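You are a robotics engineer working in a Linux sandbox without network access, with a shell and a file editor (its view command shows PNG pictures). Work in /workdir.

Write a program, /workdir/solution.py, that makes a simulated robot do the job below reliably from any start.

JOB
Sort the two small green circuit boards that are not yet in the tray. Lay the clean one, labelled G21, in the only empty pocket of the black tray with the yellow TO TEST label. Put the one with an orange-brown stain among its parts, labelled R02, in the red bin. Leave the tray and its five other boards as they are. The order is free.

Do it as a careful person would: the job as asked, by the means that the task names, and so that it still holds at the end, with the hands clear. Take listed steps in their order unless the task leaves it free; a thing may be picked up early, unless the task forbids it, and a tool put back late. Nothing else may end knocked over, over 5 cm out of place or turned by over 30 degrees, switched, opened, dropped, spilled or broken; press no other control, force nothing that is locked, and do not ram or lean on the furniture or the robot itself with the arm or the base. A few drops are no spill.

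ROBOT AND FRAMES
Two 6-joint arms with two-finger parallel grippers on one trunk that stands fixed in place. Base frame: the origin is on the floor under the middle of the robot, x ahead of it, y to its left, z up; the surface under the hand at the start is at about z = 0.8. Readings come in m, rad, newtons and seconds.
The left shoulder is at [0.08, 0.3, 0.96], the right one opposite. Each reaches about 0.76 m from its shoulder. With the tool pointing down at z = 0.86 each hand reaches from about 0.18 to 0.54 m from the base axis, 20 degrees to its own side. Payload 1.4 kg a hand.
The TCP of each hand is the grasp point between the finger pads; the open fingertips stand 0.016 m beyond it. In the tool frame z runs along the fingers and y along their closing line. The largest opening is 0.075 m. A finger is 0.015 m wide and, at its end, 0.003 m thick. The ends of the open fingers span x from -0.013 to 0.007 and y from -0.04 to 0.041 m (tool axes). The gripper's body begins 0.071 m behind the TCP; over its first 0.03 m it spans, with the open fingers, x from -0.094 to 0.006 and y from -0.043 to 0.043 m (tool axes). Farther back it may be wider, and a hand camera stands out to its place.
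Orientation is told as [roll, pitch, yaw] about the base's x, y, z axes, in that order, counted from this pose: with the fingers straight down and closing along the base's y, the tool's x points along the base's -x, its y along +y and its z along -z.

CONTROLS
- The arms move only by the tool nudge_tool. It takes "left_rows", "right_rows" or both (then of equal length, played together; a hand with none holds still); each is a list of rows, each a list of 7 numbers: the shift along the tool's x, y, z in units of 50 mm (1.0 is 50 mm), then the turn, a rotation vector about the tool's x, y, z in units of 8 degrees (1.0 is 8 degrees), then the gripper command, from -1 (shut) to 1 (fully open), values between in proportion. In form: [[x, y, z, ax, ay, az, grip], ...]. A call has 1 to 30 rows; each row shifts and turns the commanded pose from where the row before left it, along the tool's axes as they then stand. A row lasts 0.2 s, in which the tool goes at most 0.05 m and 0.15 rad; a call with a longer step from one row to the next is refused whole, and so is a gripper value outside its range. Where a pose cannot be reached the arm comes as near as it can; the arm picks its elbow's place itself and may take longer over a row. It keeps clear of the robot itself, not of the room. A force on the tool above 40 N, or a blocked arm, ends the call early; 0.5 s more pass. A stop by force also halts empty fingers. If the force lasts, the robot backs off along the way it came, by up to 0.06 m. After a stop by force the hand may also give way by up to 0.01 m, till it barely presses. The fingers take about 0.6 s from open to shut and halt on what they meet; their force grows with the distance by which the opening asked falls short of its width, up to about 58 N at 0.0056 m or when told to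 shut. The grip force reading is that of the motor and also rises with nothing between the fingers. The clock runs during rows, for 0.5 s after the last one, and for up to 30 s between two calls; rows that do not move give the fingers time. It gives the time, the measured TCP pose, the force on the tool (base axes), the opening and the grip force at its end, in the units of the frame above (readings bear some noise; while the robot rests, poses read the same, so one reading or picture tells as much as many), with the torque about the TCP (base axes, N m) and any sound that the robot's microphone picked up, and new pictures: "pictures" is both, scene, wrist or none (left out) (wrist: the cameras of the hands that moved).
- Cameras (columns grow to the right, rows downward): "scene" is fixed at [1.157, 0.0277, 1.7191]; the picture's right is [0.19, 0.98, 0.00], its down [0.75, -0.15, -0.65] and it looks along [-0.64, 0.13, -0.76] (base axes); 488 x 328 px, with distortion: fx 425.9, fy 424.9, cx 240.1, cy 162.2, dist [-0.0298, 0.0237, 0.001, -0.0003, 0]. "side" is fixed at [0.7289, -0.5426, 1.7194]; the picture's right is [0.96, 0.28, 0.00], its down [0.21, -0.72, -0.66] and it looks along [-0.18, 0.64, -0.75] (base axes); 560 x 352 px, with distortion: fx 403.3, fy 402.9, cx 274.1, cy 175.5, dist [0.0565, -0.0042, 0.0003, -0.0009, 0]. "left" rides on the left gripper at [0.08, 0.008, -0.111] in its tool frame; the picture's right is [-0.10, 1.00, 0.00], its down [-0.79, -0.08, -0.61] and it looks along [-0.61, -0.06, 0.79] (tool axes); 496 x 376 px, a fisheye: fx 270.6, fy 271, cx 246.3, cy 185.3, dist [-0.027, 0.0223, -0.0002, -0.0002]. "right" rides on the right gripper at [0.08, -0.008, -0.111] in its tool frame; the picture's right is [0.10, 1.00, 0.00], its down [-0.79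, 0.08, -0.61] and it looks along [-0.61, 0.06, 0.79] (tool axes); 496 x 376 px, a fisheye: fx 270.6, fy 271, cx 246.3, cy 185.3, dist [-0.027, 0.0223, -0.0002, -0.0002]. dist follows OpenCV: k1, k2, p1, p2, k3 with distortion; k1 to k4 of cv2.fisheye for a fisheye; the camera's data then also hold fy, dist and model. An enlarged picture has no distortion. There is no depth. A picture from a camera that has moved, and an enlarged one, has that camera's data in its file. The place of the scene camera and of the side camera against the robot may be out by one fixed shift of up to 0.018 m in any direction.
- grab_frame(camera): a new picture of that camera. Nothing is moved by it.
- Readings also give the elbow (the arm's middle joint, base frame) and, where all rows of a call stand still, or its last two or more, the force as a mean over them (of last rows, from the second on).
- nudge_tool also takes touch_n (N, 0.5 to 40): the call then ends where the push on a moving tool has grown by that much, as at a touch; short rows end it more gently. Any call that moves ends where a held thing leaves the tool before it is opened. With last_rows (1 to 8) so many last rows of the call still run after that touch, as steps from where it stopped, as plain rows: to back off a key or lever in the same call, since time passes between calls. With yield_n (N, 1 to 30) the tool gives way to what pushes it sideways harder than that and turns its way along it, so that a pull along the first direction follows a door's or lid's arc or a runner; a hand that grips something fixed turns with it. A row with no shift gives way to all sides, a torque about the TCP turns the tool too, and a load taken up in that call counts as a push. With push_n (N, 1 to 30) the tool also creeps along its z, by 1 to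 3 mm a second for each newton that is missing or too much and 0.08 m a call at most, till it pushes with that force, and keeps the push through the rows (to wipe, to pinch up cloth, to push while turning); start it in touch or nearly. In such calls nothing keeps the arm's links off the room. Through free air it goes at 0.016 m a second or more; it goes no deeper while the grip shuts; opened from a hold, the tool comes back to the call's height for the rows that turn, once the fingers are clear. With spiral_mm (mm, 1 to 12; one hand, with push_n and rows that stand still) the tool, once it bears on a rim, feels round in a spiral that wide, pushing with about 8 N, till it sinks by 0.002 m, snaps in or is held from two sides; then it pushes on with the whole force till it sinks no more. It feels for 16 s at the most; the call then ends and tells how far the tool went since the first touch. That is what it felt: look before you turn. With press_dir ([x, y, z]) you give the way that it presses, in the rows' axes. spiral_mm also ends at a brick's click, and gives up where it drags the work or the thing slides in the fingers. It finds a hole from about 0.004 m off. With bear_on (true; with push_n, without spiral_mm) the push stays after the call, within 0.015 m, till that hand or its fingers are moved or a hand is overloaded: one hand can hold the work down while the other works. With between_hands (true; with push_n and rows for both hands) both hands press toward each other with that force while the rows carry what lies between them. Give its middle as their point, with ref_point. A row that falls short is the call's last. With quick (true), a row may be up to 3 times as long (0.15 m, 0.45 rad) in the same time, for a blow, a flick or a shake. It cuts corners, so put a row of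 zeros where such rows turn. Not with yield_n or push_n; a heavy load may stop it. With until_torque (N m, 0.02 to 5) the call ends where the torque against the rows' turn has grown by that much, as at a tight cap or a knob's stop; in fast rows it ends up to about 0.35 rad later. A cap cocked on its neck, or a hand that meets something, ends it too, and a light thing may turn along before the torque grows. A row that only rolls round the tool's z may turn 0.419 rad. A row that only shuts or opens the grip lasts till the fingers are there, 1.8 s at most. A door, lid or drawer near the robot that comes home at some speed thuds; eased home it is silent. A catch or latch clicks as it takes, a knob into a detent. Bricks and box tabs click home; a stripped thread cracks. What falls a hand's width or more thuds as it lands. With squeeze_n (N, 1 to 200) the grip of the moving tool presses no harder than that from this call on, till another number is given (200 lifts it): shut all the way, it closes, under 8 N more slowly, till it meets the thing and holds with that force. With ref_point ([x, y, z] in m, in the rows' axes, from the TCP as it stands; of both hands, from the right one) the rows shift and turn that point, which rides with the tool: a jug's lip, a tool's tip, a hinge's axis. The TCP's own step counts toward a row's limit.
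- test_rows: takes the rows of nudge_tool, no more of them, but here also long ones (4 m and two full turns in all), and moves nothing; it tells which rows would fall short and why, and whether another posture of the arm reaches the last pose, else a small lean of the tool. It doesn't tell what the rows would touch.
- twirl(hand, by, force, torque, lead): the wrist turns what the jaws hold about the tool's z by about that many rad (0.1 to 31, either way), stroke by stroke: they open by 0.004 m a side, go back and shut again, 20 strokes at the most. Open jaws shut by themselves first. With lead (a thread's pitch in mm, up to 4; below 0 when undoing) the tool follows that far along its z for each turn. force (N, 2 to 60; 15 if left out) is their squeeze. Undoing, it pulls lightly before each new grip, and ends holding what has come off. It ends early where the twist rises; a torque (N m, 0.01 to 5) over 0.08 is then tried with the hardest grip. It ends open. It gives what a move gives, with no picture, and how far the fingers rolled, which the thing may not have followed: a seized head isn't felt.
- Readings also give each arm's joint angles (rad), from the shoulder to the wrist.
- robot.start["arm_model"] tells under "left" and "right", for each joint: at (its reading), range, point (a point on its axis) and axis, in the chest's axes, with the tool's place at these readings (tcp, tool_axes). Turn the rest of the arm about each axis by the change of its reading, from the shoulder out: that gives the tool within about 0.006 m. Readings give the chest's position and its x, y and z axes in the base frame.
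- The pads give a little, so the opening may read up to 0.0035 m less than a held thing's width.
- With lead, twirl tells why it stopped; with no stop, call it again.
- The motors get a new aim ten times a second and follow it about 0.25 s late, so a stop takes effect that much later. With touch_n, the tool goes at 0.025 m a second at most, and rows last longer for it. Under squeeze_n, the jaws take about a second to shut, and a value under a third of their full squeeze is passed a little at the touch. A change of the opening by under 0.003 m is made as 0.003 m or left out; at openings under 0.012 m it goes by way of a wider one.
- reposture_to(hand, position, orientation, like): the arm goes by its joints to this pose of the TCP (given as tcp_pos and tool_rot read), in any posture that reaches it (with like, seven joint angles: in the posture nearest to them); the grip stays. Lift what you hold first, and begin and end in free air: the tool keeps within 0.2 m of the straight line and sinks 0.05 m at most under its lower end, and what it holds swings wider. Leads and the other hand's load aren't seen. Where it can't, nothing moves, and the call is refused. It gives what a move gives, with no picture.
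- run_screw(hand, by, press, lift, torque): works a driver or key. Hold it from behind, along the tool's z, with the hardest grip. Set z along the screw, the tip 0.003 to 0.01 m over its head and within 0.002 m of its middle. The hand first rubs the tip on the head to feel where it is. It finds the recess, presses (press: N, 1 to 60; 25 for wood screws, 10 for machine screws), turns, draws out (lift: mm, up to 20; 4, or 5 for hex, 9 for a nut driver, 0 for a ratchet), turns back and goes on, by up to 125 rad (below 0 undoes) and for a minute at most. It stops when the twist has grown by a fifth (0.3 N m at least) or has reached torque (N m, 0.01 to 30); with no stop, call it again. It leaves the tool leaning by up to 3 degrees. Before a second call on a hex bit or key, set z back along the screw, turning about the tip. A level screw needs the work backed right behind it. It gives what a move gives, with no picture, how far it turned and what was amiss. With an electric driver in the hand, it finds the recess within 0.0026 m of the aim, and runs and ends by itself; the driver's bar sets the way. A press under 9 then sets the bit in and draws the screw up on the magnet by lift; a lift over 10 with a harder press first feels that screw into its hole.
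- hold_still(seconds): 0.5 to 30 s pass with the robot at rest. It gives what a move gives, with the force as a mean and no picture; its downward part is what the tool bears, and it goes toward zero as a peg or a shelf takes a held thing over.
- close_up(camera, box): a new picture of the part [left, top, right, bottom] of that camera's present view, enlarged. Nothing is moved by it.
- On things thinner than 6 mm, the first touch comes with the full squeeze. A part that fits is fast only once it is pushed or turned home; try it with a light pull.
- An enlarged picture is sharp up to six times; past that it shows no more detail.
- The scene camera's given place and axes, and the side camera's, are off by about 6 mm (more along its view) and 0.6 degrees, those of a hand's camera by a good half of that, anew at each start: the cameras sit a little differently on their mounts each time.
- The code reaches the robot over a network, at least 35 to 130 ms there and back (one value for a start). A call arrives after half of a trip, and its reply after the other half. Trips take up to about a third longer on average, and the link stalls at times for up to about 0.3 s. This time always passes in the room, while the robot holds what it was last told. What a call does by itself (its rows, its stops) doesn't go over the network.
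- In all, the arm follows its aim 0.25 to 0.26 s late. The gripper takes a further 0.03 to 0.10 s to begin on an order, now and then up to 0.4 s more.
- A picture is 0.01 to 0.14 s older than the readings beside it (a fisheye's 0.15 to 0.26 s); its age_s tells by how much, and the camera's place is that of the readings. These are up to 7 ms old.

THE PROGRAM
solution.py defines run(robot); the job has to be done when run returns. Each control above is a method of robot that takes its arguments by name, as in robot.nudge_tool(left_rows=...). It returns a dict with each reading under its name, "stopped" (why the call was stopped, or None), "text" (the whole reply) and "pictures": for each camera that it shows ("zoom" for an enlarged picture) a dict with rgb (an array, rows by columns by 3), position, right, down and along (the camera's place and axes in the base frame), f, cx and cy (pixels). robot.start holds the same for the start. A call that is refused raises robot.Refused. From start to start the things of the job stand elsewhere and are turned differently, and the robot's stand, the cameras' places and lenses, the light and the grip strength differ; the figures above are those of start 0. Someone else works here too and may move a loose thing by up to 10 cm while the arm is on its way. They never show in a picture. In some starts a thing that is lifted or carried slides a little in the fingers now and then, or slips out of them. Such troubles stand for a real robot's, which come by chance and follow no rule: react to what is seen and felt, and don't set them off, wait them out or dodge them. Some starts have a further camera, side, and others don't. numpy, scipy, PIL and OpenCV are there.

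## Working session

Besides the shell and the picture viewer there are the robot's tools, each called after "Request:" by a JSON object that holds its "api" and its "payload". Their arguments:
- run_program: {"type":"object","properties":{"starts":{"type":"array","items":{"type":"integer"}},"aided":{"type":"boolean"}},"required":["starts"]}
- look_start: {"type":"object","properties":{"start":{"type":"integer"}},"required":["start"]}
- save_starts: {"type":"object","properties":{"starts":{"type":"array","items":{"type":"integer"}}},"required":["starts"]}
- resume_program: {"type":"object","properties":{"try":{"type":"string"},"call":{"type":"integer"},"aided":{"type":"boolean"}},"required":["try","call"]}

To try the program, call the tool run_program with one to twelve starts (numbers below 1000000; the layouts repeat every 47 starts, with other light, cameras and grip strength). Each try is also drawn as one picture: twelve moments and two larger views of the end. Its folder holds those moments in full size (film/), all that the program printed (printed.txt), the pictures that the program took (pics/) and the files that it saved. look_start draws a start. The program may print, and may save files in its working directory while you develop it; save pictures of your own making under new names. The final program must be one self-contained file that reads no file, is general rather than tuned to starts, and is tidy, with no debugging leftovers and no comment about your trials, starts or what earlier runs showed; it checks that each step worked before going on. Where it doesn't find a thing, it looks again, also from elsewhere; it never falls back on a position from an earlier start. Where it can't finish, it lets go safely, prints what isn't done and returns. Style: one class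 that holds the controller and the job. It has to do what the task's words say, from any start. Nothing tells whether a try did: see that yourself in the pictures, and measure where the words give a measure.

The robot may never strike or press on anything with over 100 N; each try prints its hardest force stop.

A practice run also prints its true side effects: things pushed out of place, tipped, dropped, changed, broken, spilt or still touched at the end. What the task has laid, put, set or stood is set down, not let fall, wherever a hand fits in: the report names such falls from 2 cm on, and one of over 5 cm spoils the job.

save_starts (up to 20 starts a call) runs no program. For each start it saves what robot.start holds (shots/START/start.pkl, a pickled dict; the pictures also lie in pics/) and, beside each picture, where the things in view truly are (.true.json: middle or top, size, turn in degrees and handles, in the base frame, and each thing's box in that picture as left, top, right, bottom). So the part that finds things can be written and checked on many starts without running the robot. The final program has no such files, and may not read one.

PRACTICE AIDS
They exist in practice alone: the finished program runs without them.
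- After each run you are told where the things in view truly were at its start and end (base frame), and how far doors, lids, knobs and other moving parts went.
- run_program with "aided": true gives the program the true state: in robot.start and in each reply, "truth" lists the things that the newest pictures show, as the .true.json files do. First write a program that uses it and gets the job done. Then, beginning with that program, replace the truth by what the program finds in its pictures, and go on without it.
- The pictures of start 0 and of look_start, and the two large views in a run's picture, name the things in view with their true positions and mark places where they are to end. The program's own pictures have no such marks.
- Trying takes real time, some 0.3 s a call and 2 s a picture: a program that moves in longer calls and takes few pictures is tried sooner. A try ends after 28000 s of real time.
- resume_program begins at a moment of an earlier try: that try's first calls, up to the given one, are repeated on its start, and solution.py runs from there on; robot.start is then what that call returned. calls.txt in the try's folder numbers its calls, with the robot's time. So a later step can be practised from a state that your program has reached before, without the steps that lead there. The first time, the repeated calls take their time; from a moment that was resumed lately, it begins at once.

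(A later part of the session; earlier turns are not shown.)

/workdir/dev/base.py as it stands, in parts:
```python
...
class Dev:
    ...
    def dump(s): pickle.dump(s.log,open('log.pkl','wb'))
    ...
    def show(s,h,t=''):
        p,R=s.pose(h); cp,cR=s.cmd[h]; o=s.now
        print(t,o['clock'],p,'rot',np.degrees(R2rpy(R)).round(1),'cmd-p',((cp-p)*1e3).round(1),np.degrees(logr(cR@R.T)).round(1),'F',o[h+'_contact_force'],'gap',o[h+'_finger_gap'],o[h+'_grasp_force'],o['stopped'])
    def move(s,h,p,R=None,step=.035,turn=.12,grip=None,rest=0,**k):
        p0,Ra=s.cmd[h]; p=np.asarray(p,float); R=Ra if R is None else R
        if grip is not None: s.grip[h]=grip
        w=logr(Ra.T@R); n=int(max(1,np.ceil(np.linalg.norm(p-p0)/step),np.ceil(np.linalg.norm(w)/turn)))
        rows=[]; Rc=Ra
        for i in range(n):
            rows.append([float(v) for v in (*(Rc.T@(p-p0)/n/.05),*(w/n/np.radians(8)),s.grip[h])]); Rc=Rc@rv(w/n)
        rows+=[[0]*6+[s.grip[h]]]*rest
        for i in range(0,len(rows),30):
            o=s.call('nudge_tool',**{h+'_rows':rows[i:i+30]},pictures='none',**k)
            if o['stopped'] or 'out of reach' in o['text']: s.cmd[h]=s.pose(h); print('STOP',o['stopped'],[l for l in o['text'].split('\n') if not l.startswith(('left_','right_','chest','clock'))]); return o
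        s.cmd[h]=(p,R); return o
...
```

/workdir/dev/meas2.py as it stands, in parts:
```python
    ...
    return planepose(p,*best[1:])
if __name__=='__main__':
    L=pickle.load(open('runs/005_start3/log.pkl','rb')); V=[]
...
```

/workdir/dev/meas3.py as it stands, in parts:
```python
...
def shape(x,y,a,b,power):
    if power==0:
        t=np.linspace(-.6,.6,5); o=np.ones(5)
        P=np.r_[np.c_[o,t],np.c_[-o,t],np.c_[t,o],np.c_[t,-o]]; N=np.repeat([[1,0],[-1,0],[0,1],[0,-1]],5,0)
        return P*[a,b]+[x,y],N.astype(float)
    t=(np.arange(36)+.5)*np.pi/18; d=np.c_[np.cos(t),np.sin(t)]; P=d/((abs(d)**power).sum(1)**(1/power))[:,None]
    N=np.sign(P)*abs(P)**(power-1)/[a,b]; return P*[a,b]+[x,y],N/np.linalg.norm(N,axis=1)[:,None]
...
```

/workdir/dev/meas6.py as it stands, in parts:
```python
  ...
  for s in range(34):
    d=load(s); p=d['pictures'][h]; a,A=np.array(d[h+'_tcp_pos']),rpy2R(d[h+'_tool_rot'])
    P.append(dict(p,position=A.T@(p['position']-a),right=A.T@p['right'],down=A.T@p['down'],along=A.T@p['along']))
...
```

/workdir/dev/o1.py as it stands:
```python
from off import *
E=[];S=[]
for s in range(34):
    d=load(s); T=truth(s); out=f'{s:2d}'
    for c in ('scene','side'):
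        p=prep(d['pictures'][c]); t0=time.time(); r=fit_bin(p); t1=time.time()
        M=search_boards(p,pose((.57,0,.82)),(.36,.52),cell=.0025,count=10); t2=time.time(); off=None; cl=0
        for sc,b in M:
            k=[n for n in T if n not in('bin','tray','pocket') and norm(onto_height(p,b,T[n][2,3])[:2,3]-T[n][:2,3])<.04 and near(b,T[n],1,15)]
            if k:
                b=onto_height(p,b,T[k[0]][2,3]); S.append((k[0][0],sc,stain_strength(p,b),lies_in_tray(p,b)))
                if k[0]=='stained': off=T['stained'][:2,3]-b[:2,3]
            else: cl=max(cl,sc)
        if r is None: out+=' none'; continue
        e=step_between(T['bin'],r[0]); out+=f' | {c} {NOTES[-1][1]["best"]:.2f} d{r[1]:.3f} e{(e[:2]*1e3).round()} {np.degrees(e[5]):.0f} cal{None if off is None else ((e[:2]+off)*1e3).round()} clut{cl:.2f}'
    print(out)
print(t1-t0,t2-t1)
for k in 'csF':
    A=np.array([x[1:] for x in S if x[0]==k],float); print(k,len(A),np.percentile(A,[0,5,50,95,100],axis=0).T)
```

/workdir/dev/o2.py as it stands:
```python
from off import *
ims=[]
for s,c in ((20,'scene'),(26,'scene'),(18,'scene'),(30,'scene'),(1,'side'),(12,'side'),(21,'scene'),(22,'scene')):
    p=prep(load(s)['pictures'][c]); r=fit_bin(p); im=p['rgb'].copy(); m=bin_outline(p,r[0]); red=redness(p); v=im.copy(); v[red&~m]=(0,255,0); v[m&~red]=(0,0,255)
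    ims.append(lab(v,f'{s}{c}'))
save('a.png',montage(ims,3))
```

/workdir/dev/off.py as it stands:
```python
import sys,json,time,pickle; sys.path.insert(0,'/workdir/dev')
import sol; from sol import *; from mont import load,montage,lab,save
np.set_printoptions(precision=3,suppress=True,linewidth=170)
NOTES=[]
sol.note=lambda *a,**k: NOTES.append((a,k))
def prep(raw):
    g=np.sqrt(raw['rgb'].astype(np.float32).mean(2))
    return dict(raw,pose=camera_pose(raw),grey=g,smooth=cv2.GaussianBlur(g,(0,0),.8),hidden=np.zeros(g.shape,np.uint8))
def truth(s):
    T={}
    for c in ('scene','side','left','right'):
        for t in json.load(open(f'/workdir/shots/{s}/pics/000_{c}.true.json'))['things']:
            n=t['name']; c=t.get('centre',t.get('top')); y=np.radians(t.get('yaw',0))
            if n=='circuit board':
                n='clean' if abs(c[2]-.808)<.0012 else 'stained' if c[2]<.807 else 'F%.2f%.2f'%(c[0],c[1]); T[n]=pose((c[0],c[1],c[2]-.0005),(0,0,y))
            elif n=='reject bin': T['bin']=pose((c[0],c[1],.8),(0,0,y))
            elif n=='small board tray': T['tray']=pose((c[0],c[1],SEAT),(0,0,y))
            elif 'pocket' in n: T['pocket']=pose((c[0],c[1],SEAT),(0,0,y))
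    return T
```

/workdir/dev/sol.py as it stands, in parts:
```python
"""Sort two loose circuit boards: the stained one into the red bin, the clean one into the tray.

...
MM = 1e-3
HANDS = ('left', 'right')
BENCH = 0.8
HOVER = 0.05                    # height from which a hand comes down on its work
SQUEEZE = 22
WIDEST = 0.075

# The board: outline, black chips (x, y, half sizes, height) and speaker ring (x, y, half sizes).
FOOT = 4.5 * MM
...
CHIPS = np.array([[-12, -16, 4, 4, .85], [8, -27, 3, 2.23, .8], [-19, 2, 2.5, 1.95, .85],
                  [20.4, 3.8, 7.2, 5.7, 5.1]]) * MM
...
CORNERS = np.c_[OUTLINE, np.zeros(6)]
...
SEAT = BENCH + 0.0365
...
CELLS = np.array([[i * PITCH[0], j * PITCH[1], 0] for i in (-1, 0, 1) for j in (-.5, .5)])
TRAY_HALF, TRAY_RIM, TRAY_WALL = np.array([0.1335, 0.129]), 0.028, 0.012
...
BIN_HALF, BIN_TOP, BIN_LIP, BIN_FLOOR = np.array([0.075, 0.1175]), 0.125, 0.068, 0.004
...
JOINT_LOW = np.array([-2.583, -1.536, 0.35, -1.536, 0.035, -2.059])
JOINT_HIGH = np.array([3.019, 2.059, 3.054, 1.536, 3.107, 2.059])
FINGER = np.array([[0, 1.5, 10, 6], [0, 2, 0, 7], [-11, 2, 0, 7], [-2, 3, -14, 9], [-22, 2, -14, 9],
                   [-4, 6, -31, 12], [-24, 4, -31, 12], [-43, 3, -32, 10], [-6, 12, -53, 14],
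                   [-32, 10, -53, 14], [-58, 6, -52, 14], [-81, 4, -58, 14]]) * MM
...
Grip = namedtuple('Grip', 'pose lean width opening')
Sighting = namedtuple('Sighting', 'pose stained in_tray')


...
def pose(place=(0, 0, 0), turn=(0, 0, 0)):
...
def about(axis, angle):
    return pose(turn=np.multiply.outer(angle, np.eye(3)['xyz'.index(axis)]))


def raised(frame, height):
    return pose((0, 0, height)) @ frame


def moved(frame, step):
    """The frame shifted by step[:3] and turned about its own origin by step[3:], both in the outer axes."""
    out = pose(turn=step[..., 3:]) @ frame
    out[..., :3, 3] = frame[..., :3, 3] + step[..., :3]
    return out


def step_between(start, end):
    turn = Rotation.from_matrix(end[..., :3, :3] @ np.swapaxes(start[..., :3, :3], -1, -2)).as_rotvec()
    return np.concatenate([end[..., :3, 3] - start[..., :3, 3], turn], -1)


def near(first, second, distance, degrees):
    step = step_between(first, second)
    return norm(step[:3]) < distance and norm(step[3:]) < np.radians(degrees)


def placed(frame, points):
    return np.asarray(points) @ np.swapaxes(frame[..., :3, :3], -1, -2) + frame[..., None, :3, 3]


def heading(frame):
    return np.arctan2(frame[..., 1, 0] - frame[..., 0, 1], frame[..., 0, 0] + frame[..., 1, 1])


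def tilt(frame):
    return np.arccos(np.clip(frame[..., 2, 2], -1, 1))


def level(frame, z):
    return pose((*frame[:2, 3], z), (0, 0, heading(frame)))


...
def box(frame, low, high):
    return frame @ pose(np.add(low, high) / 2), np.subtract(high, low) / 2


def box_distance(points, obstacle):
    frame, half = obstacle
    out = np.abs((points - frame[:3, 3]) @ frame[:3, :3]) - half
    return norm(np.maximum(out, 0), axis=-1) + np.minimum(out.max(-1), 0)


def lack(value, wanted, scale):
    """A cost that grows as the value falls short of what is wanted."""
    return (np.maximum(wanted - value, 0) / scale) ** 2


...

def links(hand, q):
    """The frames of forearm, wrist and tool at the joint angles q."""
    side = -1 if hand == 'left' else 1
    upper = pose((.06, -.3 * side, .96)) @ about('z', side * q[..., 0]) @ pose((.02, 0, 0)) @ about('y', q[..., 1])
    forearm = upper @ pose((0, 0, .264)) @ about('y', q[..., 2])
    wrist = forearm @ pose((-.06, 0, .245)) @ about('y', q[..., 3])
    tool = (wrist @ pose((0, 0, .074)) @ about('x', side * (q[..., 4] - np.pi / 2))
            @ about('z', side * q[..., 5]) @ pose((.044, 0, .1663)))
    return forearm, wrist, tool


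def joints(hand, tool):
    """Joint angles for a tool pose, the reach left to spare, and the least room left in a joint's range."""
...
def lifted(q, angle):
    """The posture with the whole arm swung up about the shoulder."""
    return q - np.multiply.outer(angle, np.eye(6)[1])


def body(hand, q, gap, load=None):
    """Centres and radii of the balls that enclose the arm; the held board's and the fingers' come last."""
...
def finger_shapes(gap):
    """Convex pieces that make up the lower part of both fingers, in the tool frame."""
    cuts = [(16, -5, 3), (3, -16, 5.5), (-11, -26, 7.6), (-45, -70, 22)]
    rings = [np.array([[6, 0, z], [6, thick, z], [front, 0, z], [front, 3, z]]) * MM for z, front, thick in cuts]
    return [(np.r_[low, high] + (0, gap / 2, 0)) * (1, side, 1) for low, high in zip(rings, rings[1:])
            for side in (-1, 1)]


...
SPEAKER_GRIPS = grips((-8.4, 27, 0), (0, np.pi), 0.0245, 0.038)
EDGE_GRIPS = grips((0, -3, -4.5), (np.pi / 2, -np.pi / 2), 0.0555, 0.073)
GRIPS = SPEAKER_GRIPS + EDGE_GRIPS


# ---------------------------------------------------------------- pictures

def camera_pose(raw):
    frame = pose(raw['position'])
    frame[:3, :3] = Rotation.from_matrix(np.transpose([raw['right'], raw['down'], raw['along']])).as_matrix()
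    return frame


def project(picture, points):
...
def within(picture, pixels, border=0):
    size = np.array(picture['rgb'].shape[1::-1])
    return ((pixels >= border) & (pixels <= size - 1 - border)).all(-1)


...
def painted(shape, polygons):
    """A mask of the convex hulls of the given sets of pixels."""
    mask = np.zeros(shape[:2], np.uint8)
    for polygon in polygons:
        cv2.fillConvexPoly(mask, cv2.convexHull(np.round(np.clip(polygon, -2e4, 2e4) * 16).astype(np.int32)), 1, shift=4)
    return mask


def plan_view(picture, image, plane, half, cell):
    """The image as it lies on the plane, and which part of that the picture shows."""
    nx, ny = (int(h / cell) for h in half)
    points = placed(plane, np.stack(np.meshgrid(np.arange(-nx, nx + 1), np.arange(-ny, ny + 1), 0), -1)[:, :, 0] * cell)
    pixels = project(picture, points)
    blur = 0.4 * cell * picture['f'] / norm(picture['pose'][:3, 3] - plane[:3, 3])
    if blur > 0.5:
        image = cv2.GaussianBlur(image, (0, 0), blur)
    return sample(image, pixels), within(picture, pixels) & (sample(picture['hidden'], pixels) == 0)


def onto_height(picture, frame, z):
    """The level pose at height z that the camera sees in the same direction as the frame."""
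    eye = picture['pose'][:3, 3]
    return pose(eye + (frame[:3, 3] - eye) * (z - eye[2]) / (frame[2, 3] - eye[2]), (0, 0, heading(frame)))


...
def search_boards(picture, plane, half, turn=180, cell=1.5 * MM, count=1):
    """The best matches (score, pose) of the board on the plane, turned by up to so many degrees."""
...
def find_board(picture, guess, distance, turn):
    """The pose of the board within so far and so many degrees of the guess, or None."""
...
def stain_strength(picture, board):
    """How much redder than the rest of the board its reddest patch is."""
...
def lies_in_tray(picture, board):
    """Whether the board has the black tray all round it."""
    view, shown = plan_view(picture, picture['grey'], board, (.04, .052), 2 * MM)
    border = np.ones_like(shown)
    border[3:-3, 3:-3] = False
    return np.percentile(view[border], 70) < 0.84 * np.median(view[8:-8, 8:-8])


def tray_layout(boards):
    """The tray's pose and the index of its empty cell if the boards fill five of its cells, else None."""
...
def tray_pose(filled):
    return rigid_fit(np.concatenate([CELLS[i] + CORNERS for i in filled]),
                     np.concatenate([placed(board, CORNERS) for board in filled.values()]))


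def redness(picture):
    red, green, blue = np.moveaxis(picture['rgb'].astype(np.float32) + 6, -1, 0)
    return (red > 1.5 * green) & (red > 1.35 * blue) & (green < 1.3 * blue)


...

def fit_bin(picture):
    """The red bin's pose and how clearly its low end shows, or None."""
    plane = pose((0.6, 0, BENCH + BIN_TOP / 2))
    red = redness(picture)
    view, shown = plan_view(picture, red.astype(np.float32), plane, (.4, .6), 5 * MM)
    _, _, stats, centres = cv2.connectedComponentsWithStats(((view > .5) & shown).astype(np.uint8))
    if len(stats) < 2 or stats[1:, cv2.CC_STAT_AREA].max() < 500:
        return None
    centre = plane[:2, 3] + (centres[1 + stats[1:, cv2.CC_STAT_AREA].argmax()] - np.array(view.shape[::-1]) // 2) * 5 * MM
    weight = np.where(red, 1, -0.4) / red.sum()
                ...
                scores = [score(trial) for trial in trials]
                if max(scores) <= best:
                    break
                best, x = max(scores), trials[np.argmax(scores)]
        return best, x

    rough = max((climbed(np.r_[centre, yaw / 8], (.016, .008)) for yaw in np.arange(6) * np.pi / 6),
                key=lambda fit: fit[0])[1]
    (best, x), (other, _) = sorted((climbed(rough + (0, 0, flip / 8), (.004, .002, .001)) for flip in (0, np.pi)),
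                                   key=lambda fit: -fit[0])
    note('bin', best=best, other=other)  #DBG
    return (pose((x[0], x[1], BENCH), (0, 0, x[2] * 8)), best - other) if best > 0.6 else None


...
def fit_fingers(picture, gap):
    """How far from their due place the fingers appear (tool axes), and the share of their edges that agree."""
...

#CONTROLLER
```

View /workdir/view/a.png

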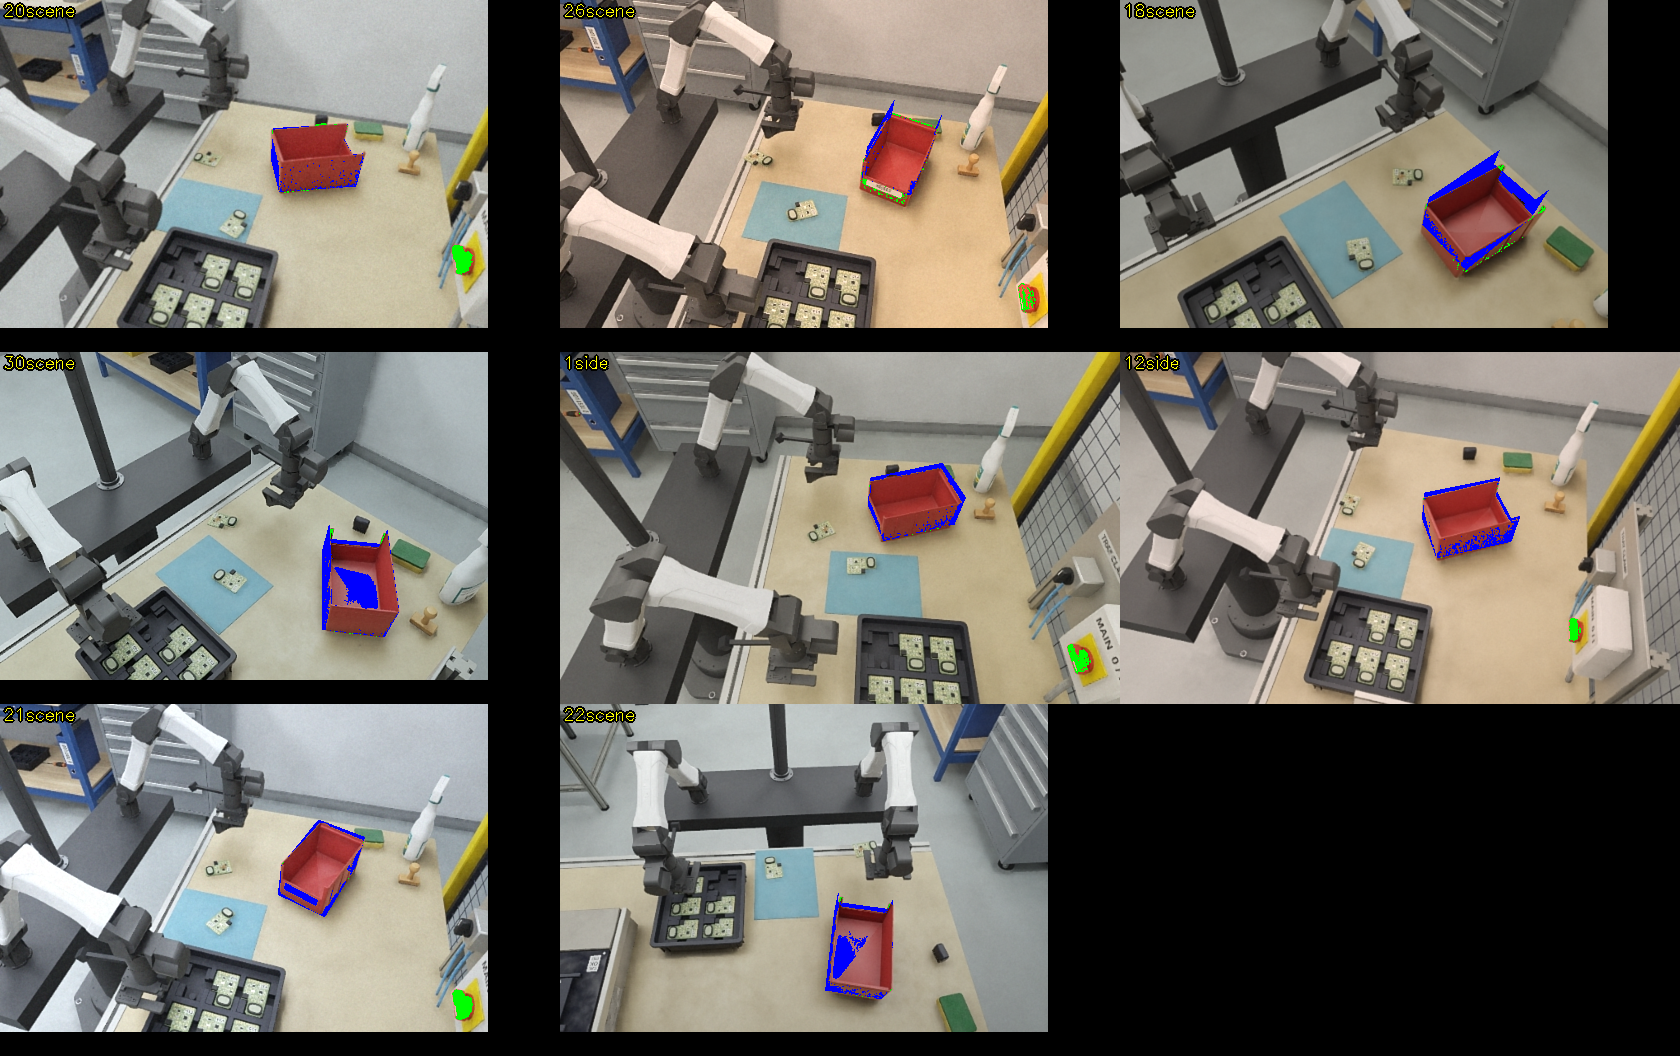

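```bash
cd /workdir/dev; python - <<'E'
s=open('sol.py').read()
s=s.replace("""    red, green, blue = np.moveaxis(picture['rgb'].astype(np.float32) + 6, -1, 0)
    return (red > 1.5 * green) & (red > 1.35 * blue) & (green < 1.3 * blue)
""","""    return np.log(cv2.GaussianBlur(picture['rgb'], (0, 0), .6) + 8.) @ (1, -1.5, .5) > 0.27
""")
open('sol.py','w').write(s)
E
python o2.py; python o1.py | cut -c1-150
```

```text
 0 | scene 0.96 d0.025 e[-2. 12.] 1 cal[-8.  0.] clut0.67 | side 0.89 d0.029 e[ 6. 11.] 0 cal[-2.  7.] clut0.67
 1 | scene 0.93 d0.024 e[ 2. -1.] 1 cal[-4.  0.] clut0.68 | side 0.86 d0.028 e[16.  7.] 0 cal[4. 9.] clut0.68
 2 | scene 0.93 d0.023 e[-14. -14.] 0 cal[2. 2.] clut0.70 | side 0.98 d0.033 e[3. 3.] -0 cal[1. 5.] clut0.67
 3 | scene 0.96 d0.090 e[-7. 21.] -2 cal[-4.  4.] clut0.65 | side 0.92 d0.032 e[ -3. -11.] -0 cal[  7. -10.] clut0.66
 4 | scene 0.95 d0.092 e[-1. -1.] -1 cal[0. 2.] clut0.65 | side 0.97 d0.035 e[-10. -16.] 1 cal[-4.  1.] clut0.64
 5 | scene 0.85 d0.130 e[ 2. -4.] -1 cal[4. 3.] clut0.70 | side 0.90 d0.116 e[-5. 21.] -4 cal[6. 7.] clut0.67
 6 | scene 0.98 d0.021 e[-23.  -2.] 1 cal[0. 5.] clut0.68 | side 0.96 d0.033 e[-16.  -7.] -1 cal[-4. -0.] clut0.69
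 7 | scene 0.98 d0.012 e[-16. -13.] 1 calNone clut0.70 | side 0.96 d0.082 e[-12.   4.] -2 cal[-0.  5.] clut0.67
 8 | scene 0.96 d0.102 e[-4. 23.] 3 cal[-2.  3.] clut0.67 | side 0.89 d0.029 e[11.  0.] 3 cal[ 9. -4.] clut0.70
 9 | scene 0.98 d0.009 e[-20.  24.] -1 cal[1. 3.] clut0.68 | side 0.94 d0.022 e[ 8. -1.] 0 cal[ 9. -3.] clut0.67
10 | scene 0.97 d0.009 e[-20.  -4.] 1 cal[2. 3.] clut0.66 | side 0.96 d0.033 e[  0. -13.] -0 cal[ 4. -3.] clut0.67
11 | scene 0.97 d0.028 e[-9. -1.] 1 cal[3. 5.] clut0.66 | side 0.94 d0.025 e[4. 3.] -0 cal[ 4. -9.] clut0.65
12 | scene 0.98 d0.032 e[-30.   5.] 1 cal[8. 3.] clut0.69 | side 0.91 d0.024 e[-7. 22.] -1 cal[7. 6.] clut0.70
13 | scene 0.97 d0.094 e[-16.  14.] 0 calNone clut0.71 | side 0.97 d0.080 e[-11.  -4.] 2 calNone clut0.66
14 | scene 0.97 d0.036 e[ 3. 12.] 0 cal[-3.  3.] clut0.67 none
15 | scene 0.87 d0.024 e[10.  3.] 1 cal[-4. 13.] clut0.69 | side 0.96 d0.014 e[-2.  5.] 0 calNone clut0.69
16 | scene 0.95 d0.023 e[-18.  21.] 1 cal[3. 4.] clut0.68 | side 0.94 d0.029 e[-6.  3.] -1 cal[-6. -2.] clut0.67
17 | scene 0.95 d0.021 e[-13.  -2.] 1 cal[-5. -8.] clut0.68 | side 0.93 d0.020 e[-9. 32.] 1 cal[1. 3.] clut0.67
18 | scene 0.96 d0.036 e[8. 3.] 1 cal[-2.  6.] clut0.69 | side 0.95 d0.040 e[29. 18.] 2 cal[ 2. 10.] clut0.64
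19 | scene 0.98 d0.010 e[-2. 12.] 1 cal[-1.  7.] clut0.68 | side 0.94 d0.029 e[-4. -0.] 2 cal[-3. -4.] clut0.68
20 | scene 0.88 d0.015 e[ 8. 54.] -1 calNone clut0.82 | side 0.95 d0.031 e[2. 3.] -0 cal[-3. -8.] clut0.67
21 | scene 0.84 d0.085 e[ 7. -6.] 3 cal[-5.  5.] clut0.66 | side 0.90 d0.031 e[ -5. -14.] -0 cal[-8. -6.] clut0.69
22 | scene 0.96 d0.028 e[-11.   8.] -2 calNone clut0.66 | side 0.94 d0.033 e[-11.  -8.] -0 calNone clut0.67
23 | scene 0.95 d0.039 e[-3.  2.] 2 cal[-5.  3.] clut0.67 | side 0.96 d0.048 e[-8. 12.] -1 cal[-4.  5.] clut0.69
24 | scene 0.97 d0.024 e[4. 0.] -0 cal[-1.  2.] clut0.68 | side 0.92 d0.018 e[ 2. -5.] 1 cal[-3.  8.] clut0.67
25 | scene 0.92 d0.026 e[ 11. -18.] 0 cal[ 4. -7.] clut0.67 | side 0.95 d0.116 e[-9.  7.] 1 calNone clut0.64
26 | scene 0.87 d0.102 e[-9. -6.] 2 cal[2. 0.] clut0.68 | side 0.96 d0.005 e[-13.   3.] -0 calNone clut0.65
27 | scene 0.88 d0.017 e[-4. 10.] -2 cal[4. 6.] clut0.67 | side 0.95 d0.051 e[-1.  1.] 1 cal[ 3. -3.] clut0.69
28 | scene 0.97 d0.029 e[2. 8.] 0 cal[-3.  2.] clut0.68 | side 0.93 d0.032 e[  0. -12.] 0 cal[-4. -9.] clut0.66
29 | scene 0.94 d0.042 e[-26.  -9.] -1 cal[-2. -4.] clut0.68 | side 0.98 d0.027 e[-11.   0.] -0 cal[3. 7.] clut0.67
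30 | scene 0.94 d0.039 e[31. -4.] 0 calNone clut0.87 | side 0.94 d0.015 e[ -9. -11.] -0 cal[-8. -3.] clut0.66
31 | scene 0.95 d0.033 e[-4. -4.] -1 cal[-2.  4.] clut0.66 | side 0.96 d0.042 e[-0.  7.] 0 cal[-3.  4.] clut0.65
32 | scene 0.97 d0.035 e[-11.  28.] 0 calNone clut0.66 | side 0.92 d0.025 e[1. 4.] -0 cal[ 3. -3.] clut0.68
33 | scene 0.96 d0.091 e[-14.   3.] 0 cal[-0.  1.] clut0.69 | side 0.96 d0.100 e[-10.  -2.] -1 cal[1. 5.] clut0.65
0.3226280212402344 0.23909354209899902
c 64 [[0.806 0.823 0.861 0.887 0.907]
 [0.007 0.009 0.014 0.023 0.046]
 [0.    0.    0.    0.    0.   ]]
s 56 [[0.71  0.734 0.829 0.89  0.901]
 [0.053 0.081 0.106 0.141 0.558]
 [0.    0.    0.    0.    0.   ]]
F 276 [[0.622 0.676 0.84  0.881 0.9  ]
 [0.008 0.012 0.018 0.026 0.035]
 [1.    1.    1.    1.    1.   ]]
```

View /workdir/view/a.png

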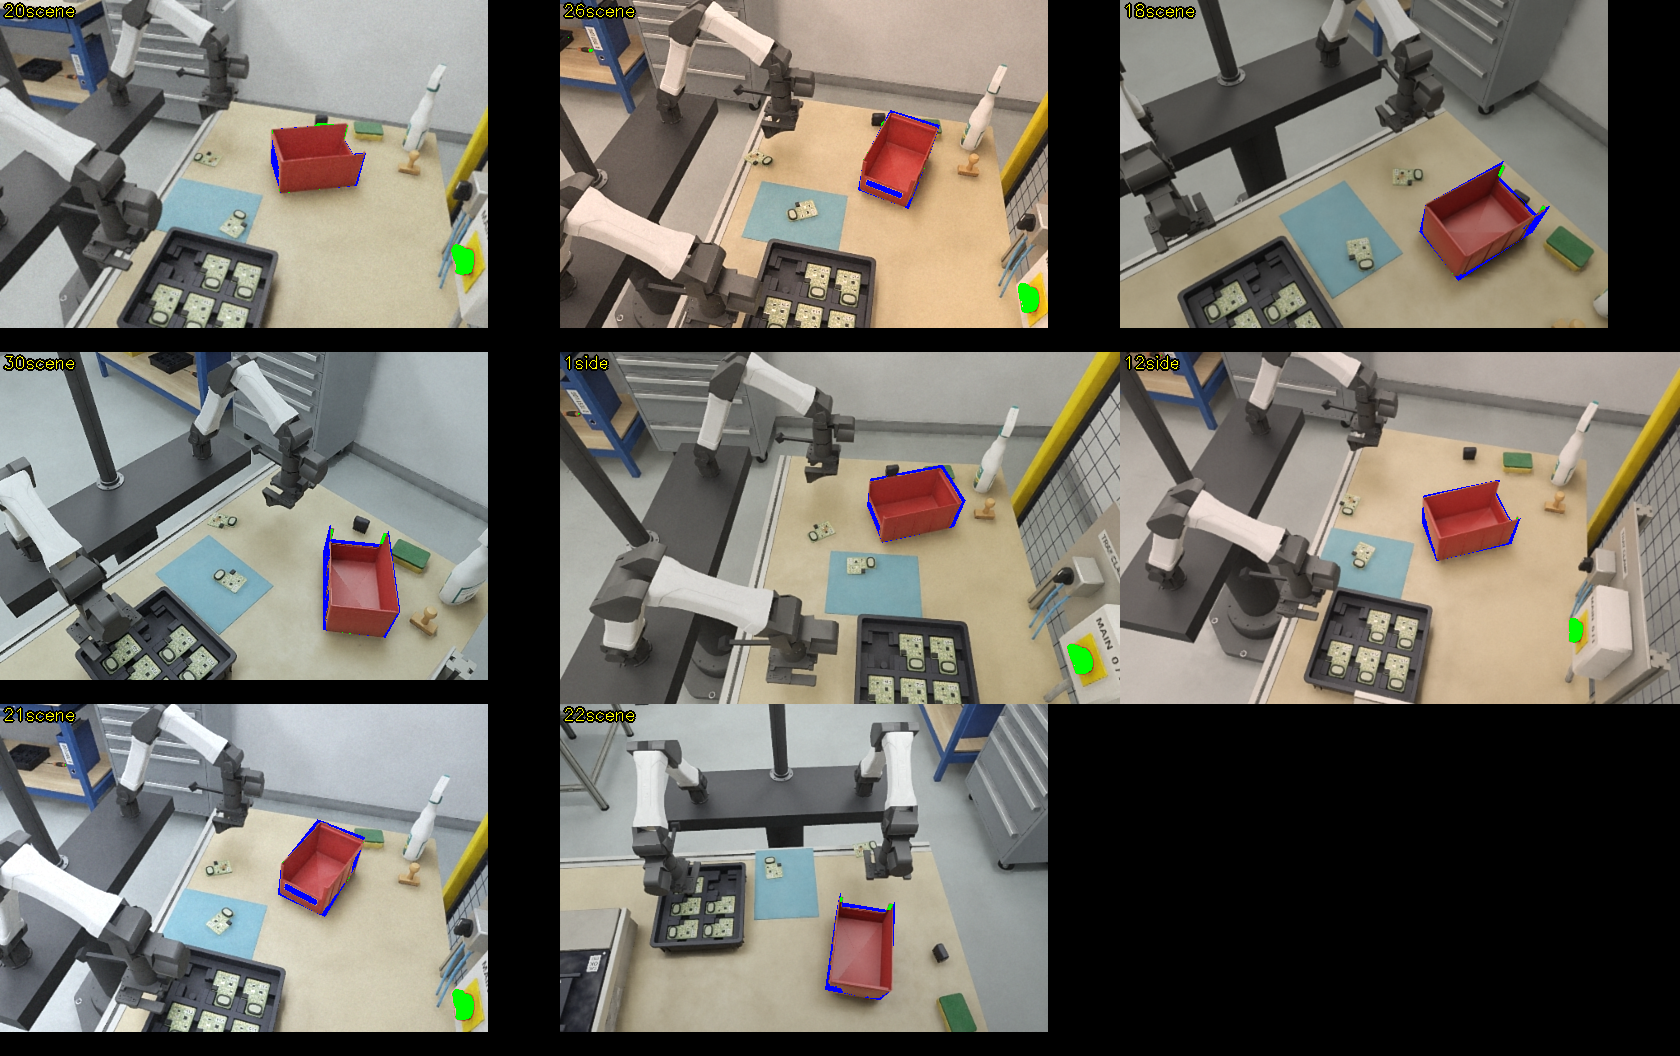

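```bash
cd /workdir/dev; cat > ctl.txt <<'E'
class BoardSorter:
    """The controller and the job. A step that fails raises RuntimeError; its part of the job then starts afresh."""

    def __init__(self, robot):
        self.robot = robot
        self.state = robot.start
        self.lenses = robot.start['pictures']
        self.fixed = [camera for camera in self.lenses if camera not in HANDS]
        self.random = np.random.default_rng(0)
        self.command = {hand: self.tool(hand) for hand in HANDS}
        self.opening = dict.fromkeys(HANDS, WIDEST)
        self.grip = dict.fromkeys(HANDS)
        self.load = dict.fromkeys(HANDS)        # the held board's pose in the tool frame
        self.mount = {hand: inv(self.tool(hand)) @ camera_pose(self.lenses[hand]) for hand in HANDS}
        self.correction = {camera: np.zeros(3) for camera in self.lenses}
        self.trust = dict.fromkeys(self.lenses, 0.05)
        self.overview = {}                      # each fixed camera's latest picture with the arms out of the way
        self.bins = {}                          # by camera: the bin's pose, and how clearly its low end showed
        self.tray = self.empty_cell = None
        self.last_seen = {}                     # by stained or not: where that board last was
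        self.front = np.inf                     # the bench is known to reach at least this near

    # ------------------------------------------------------------ moving

    def tool(self, hand):
        turn = Rotation.from_euler('xyz', self.state[hand + '_tool_rot']).as_rotvec()
        return pose(self.state[hand + '_tcp_pos'], turn) @ about('y', np.pi)

    def gap(self, hand):
        return self.state[hand + '_finger_gap']

    def posture(self, hand):
        return joints(hand, self.command[hand])[0]

    def rows(self, hand, path):
        """Rows that lead from the commanded pose along the joint path, and the pose after each."""
        path = np.r_[[self.posture(hand)], path]
        dense = np.linspace(path[:-1], path[1:], 6, axis=1).reshape(-1, 6)
        tools = links(hand, dense)[2]
        steps = step_between(tools[:-1], tools[1:])
        effort = np.r_[0, np.cumsum(np.maximum(norm(steps[:, :3], axis=1) / .025, norm(steps[:, 3:], axis=1) / .11) + 1e-6)]
        marks = np.linspace(0, effort[-1], int(effort[-1]) + 2)[1:]
        tools = links(hand, np.transpose([np.interp(marks, effort, angle) for angle in dense.T]))[2]
        steps = step_between(np.eye(4), inv(np.r_[[self.command[hand]], tools[:-1]]) @ tools)
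        jaws = np.full(len(steps), 2 * self.opening[hand] / WIDEST - 1)
        return np.c_[steps[:, :3] / 0.05, steps[:, 3:] / np.radians(8), jaws].tolist(), tools

    def send(self, hand, rows, end):
        self.state = self.robot.nudge_tool(**{hand + '_rows': rows}, squeeze_n=SQUEEZE, pictures='none')
        stop = self.state['stopped'] or ('out of reach' in self.state['text'] and 'out of reach')
        self.command[hand] = self.tool(hand) if stop or not near(self.tool(hand), end, 0.035, 15) else end
        if self.load[hand] is not None:
            self.last_seen[self.stained] = self.tool(hand) @ self.load[hand]
            if self.gap(hand) < self.grip[hand].width - 0.005:
                self.load[hand] = None
                raise RuntimeError('the board slipped out of the fingers')
        if stop:
            note('stop', text=[l for l in self.state['text'].split('\n') if not l.startswith(('left_', 'right_', 'chest', 'clock'))])  #DBG
            raise RuntimeError(f'the {hand} arm stopped: {stop}')

    def follow(self, hand, path):
        rows, tools = self.rows(hand, path)
        for first in range(0, len(rows), 30):
            self.send(hand, rows[first:first + 30], tools[first:first + 30][-1])

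    def shift(self, hand, step):
        self.follow(hand, [joints(hand, moved(self.command[hand], np.asarray(step, float)))[0]])

    def rise(self, hand, height):
        self.shift(hand, (0, 0, height, 0, 0, 0))

    def settle(self, hand, target, tries=5):
        """Lead the soft arm until its readings show the target pose."""
        for attempt in range(tries):
            if near(self.tool(hand), target, 0.8 * MM, 0.5):
                break
            step = step_between(self.tool(hand), target)
            if attempt and not near(self.command[hand], target, 0.015, 7):
                break
            self.shift(hand, step)
        note('settle', n=attempt, err=step_between(self.tool(hand), target), lead=step_between(self.tool(hand), self.command[hand]))  #DBG

    def set_jaws(self, hand, opening):
        self.opening[hand] = min(opening, WIDEST)
        self.send(hand, [[0] * 6 + [2 * self.opening[hand] / WIDEST - 1]] * 2, self.command[hand])

    # ------------------------------------------------------------ planning

    def bin(self):
        """The bin's pose from all cameras that saw it, and whether it is certain which end is the low one."""
        frames = np.array([frame for frame, _ in self.bins.values()])
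        weights = [self.trust[camera] for camera in self.bins]
        yaw = np.angle(np.average(np.exp(2j * heading(frames)), weights=weights)) / 2
        vote = np.cos(heading(frames) - yaw) @ [clarity for _, clarity in self.bins.values()]
        place = np.average(frames[:, :3, 3], 0, weights)
        return pose(place, (0, 0, yaw + np.pi * (vote < 0))), abs(vote) > 0.015

    def pocket(self):
        return self.tray @ pose(CELLS[self.empty_cell])

    def walls(self):
        """What stands up from the bench, as boxes, and the beam that bears the arms."""
        boxes = [box(np.eye(4), (-0.1, -0.43, 0.7), (0.145, 0.43, 0.885))]

        def enclose(frame, half, thickness, tops):
            for (axis, side), top in zip(((1, -1), (1, 1), (0, -1), (0, 1)), tops):
                low, high = -half.copy(), half.copy()
                low[axis], high[axis] = sorted((side * half[axis], side * (half[axis] - thickness)))
                boxes.append(box(frame, (*low, -0.1), (*high, top)))

        if self.bins:
            frame, certain = self.bin()
            enclose(frame, BIN_HALF, 0.007, (BIN_LIP if certain else BIN_TOP, BIN_TOP, BIN_TOP, BIN_TOP))
        if self.tray is not None:
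            enclose(self.tray, TRAY_HALF, TRAY_WALL, [TRAY_RIM] * 4)
            boxes.append(box(np.eye(4), (0.2, -1, 0), (1.2, self.tray[1, 3] - 0.22, SKYLINE)))
        return boxes

    def clearance(self, hand, q, gap, load=None, floor=BENCH):
        """For each posture: the least distance from walls and the other arm, and each ball's height over the ground."""
        centres, radii = body(hand, q, gap, load)
        distance = np.min([box_distance(centres, wall) for wall in self.walls()], 0)
        balls, sizes = self.other_arm(hand)
        if not near(self.command[other(hand)], PARKED[other(hand)], 0.03, 15):
            apart = np.sqrt(np.abs((centres ** 2).sum(-1)[..., None] + (balls ** 2).sum(-1) - 2 * centres @ balls.T))
            distance = np.minimum(distance, (apart - sizes).min(-1) - 0.025)
        height = centres[..., 2] - floor
        if self.tray is not None:
            height = np.minimum(height, box_distance(centres, box(self.tray, (*-TRAY_HALF, -.1), (*TRAY_HALF, 0))))
        return (distance - radii).min(-1), height - radii

    def other_arm(self, hand):
        hand = other(hand)
        return body(hand, joints(hand, self.tool(hand))[0], self.gap(hand))

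    def ways(self, hand, goal):
        """Joint paths to the goal: the shortest one, and those that swing the tool round the vertical."""
        start, end = self.command[hand], links(hand, goal)[2]
        share = np.linspace(0, 1, 30)
        yield np.linspace(self.posture(hand), goal, len(share))
        pivot = np.eye(4) if self.load[hand] is None else self.load[hand]
        start, end = start @ pivot, end @ pivot
        yaw = heading(end @ inv(start))
        for turn in (yaw, yaw - np.copysign(2 * np.pi, yaw)):
            rest = step_between(moved(start, np.array([0, 0, 0, 0, 0, turn])), end)
            rest[3:] = about('z', -turn)[:3, :3] @ rest[3:]
            tools = moved(moved(start, np.outer(share, rest)), np.outer(share, (0, 0, 0, 0, 0, turn))) @ inv(pivot)
            way = joints(hand, tools)[0]
            if np.abs(np.diff(way, axis=0)).max() < 0.5:
                yield way

    def travel(self, hand, goal, floor=BENCH):
        """Go to the goal posture, no higher than it takes to keep clear of everything."""
        swings, ramp = (0, .05, .1, .17, .25, .35, .5), np.linspace(0, 1, 7)
        paths = np.array([np.r_[lifted(way[0], first * ramp), lifted(way, np.linspace(first, last, len(way))),
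                                lifted(way[-1], last * ramp[::-1])]
                          for way in self.ways(hand, goal) for first in swings for last in swings])
        load = self.load[hand]
        distance, height = self.clearance(hand, paths, self.gap(hand), load, floor)
        room = np.minimum(distance, height.min(-1))
        tools = links(hand, paths)[2]
        length = np.abs(np.diff(paths, axis=1)).max(-1)
        strain = 1 + lack(room, 0.03, 0.005)
        if load is not None:
            board = tools @ load
            strain += (tilt(board) / 0.3) ** 2 + lack(board[..., 0, 3], self.front, 0.02)
        cost = (strain[:, 1:] * length).sum(1)
        safe = (room.min(1) > np.minimum(room[:, [0, -1]].min(1) - 0.004, 0.008)) & (paths >= JOINT_LOW).all((1, 2))
        for index in [i for i in np.argsort(cost) if safe[i]][:12]:
            note('travel', hand=hand, way=index // 49, swing=(swings[index % 49 // 7], swings[index % 7]), room=room[index].min(), cost=cost[index])  #DBG
            return self.follow(hand, paths[index])
        raise RuntimeError(f'no clear way for the {hand} arm')

    def park(self, hand):
        if not near(self.command[hand], PARKED[hand], 0.02, 10):
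            self.travel(hand, joints(hand, PARKED[hand])[0])

    def best_posture(self, hand, centre, spread, cost):
        """Search tool poses round the centre for the posture that costs least."""
        def total(tools):
            q, reach, room = joints(hand, tools)
            out = np.full(room.shape, np.inf)
            able = (reach > 0) & (room > 0.05)
            out[able] = cost(q[able], tools[able]) + lack(reach[able], 0.015, 0.006) + lack(room[able], 0.15, 0.06)
            return out

        tools = pose(centre + self.random.normal(size=(12000, 3)) * spread,
                     Rotation.from_quat(self.random.normal(size=(12000, 4))).as_rotvec()) if False else None
        q = self.random.uniform(JOINT_LOW, JOINT_HIGH, (60000, 6))
        q[:, 0] = joints(hand, pose(centre) @ about('y', np.pi))[0][0] + self.random.normal(size=len(q)) * 0.3
        tools = links(hand, q)[2]
        tools = tools[np.argsort(norm(tools[:, :3, 3] - centre, axis=1) / spread + tools[:, 2, 2])[:2500]]
        tools = tools[np.argsort(total(tools))[:24]]
        for size in np.geomspace(0.04, 0.0015, 28):
            steps = self.random.normal(size=(len(tools), 36, 6)) * size * (1, 1, 1, 7, 7, 7)
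            steps[:, 0] = 0
            trials = moved(tools[:, None], steps * (self.random.random(steps.shape) < 0.6))
            costs = total(trials)
            order = np.argsort(costs.min(1))[:max(5, len(tools) - 1)]
            tools = trials[order, costs.argmin(1)[order]]
        note('posture', cost=costs.min(), q=joints(hand, tools[0])[0])  #DBG
        return joints(hand, tools[0])[0]

    def viewpoint(self, hand, points, sizes, distance, floor):
        """A posture from which the hand's camera looks down on the points, with so much room round each."""
        balls, radii = self.other_arm(hand)
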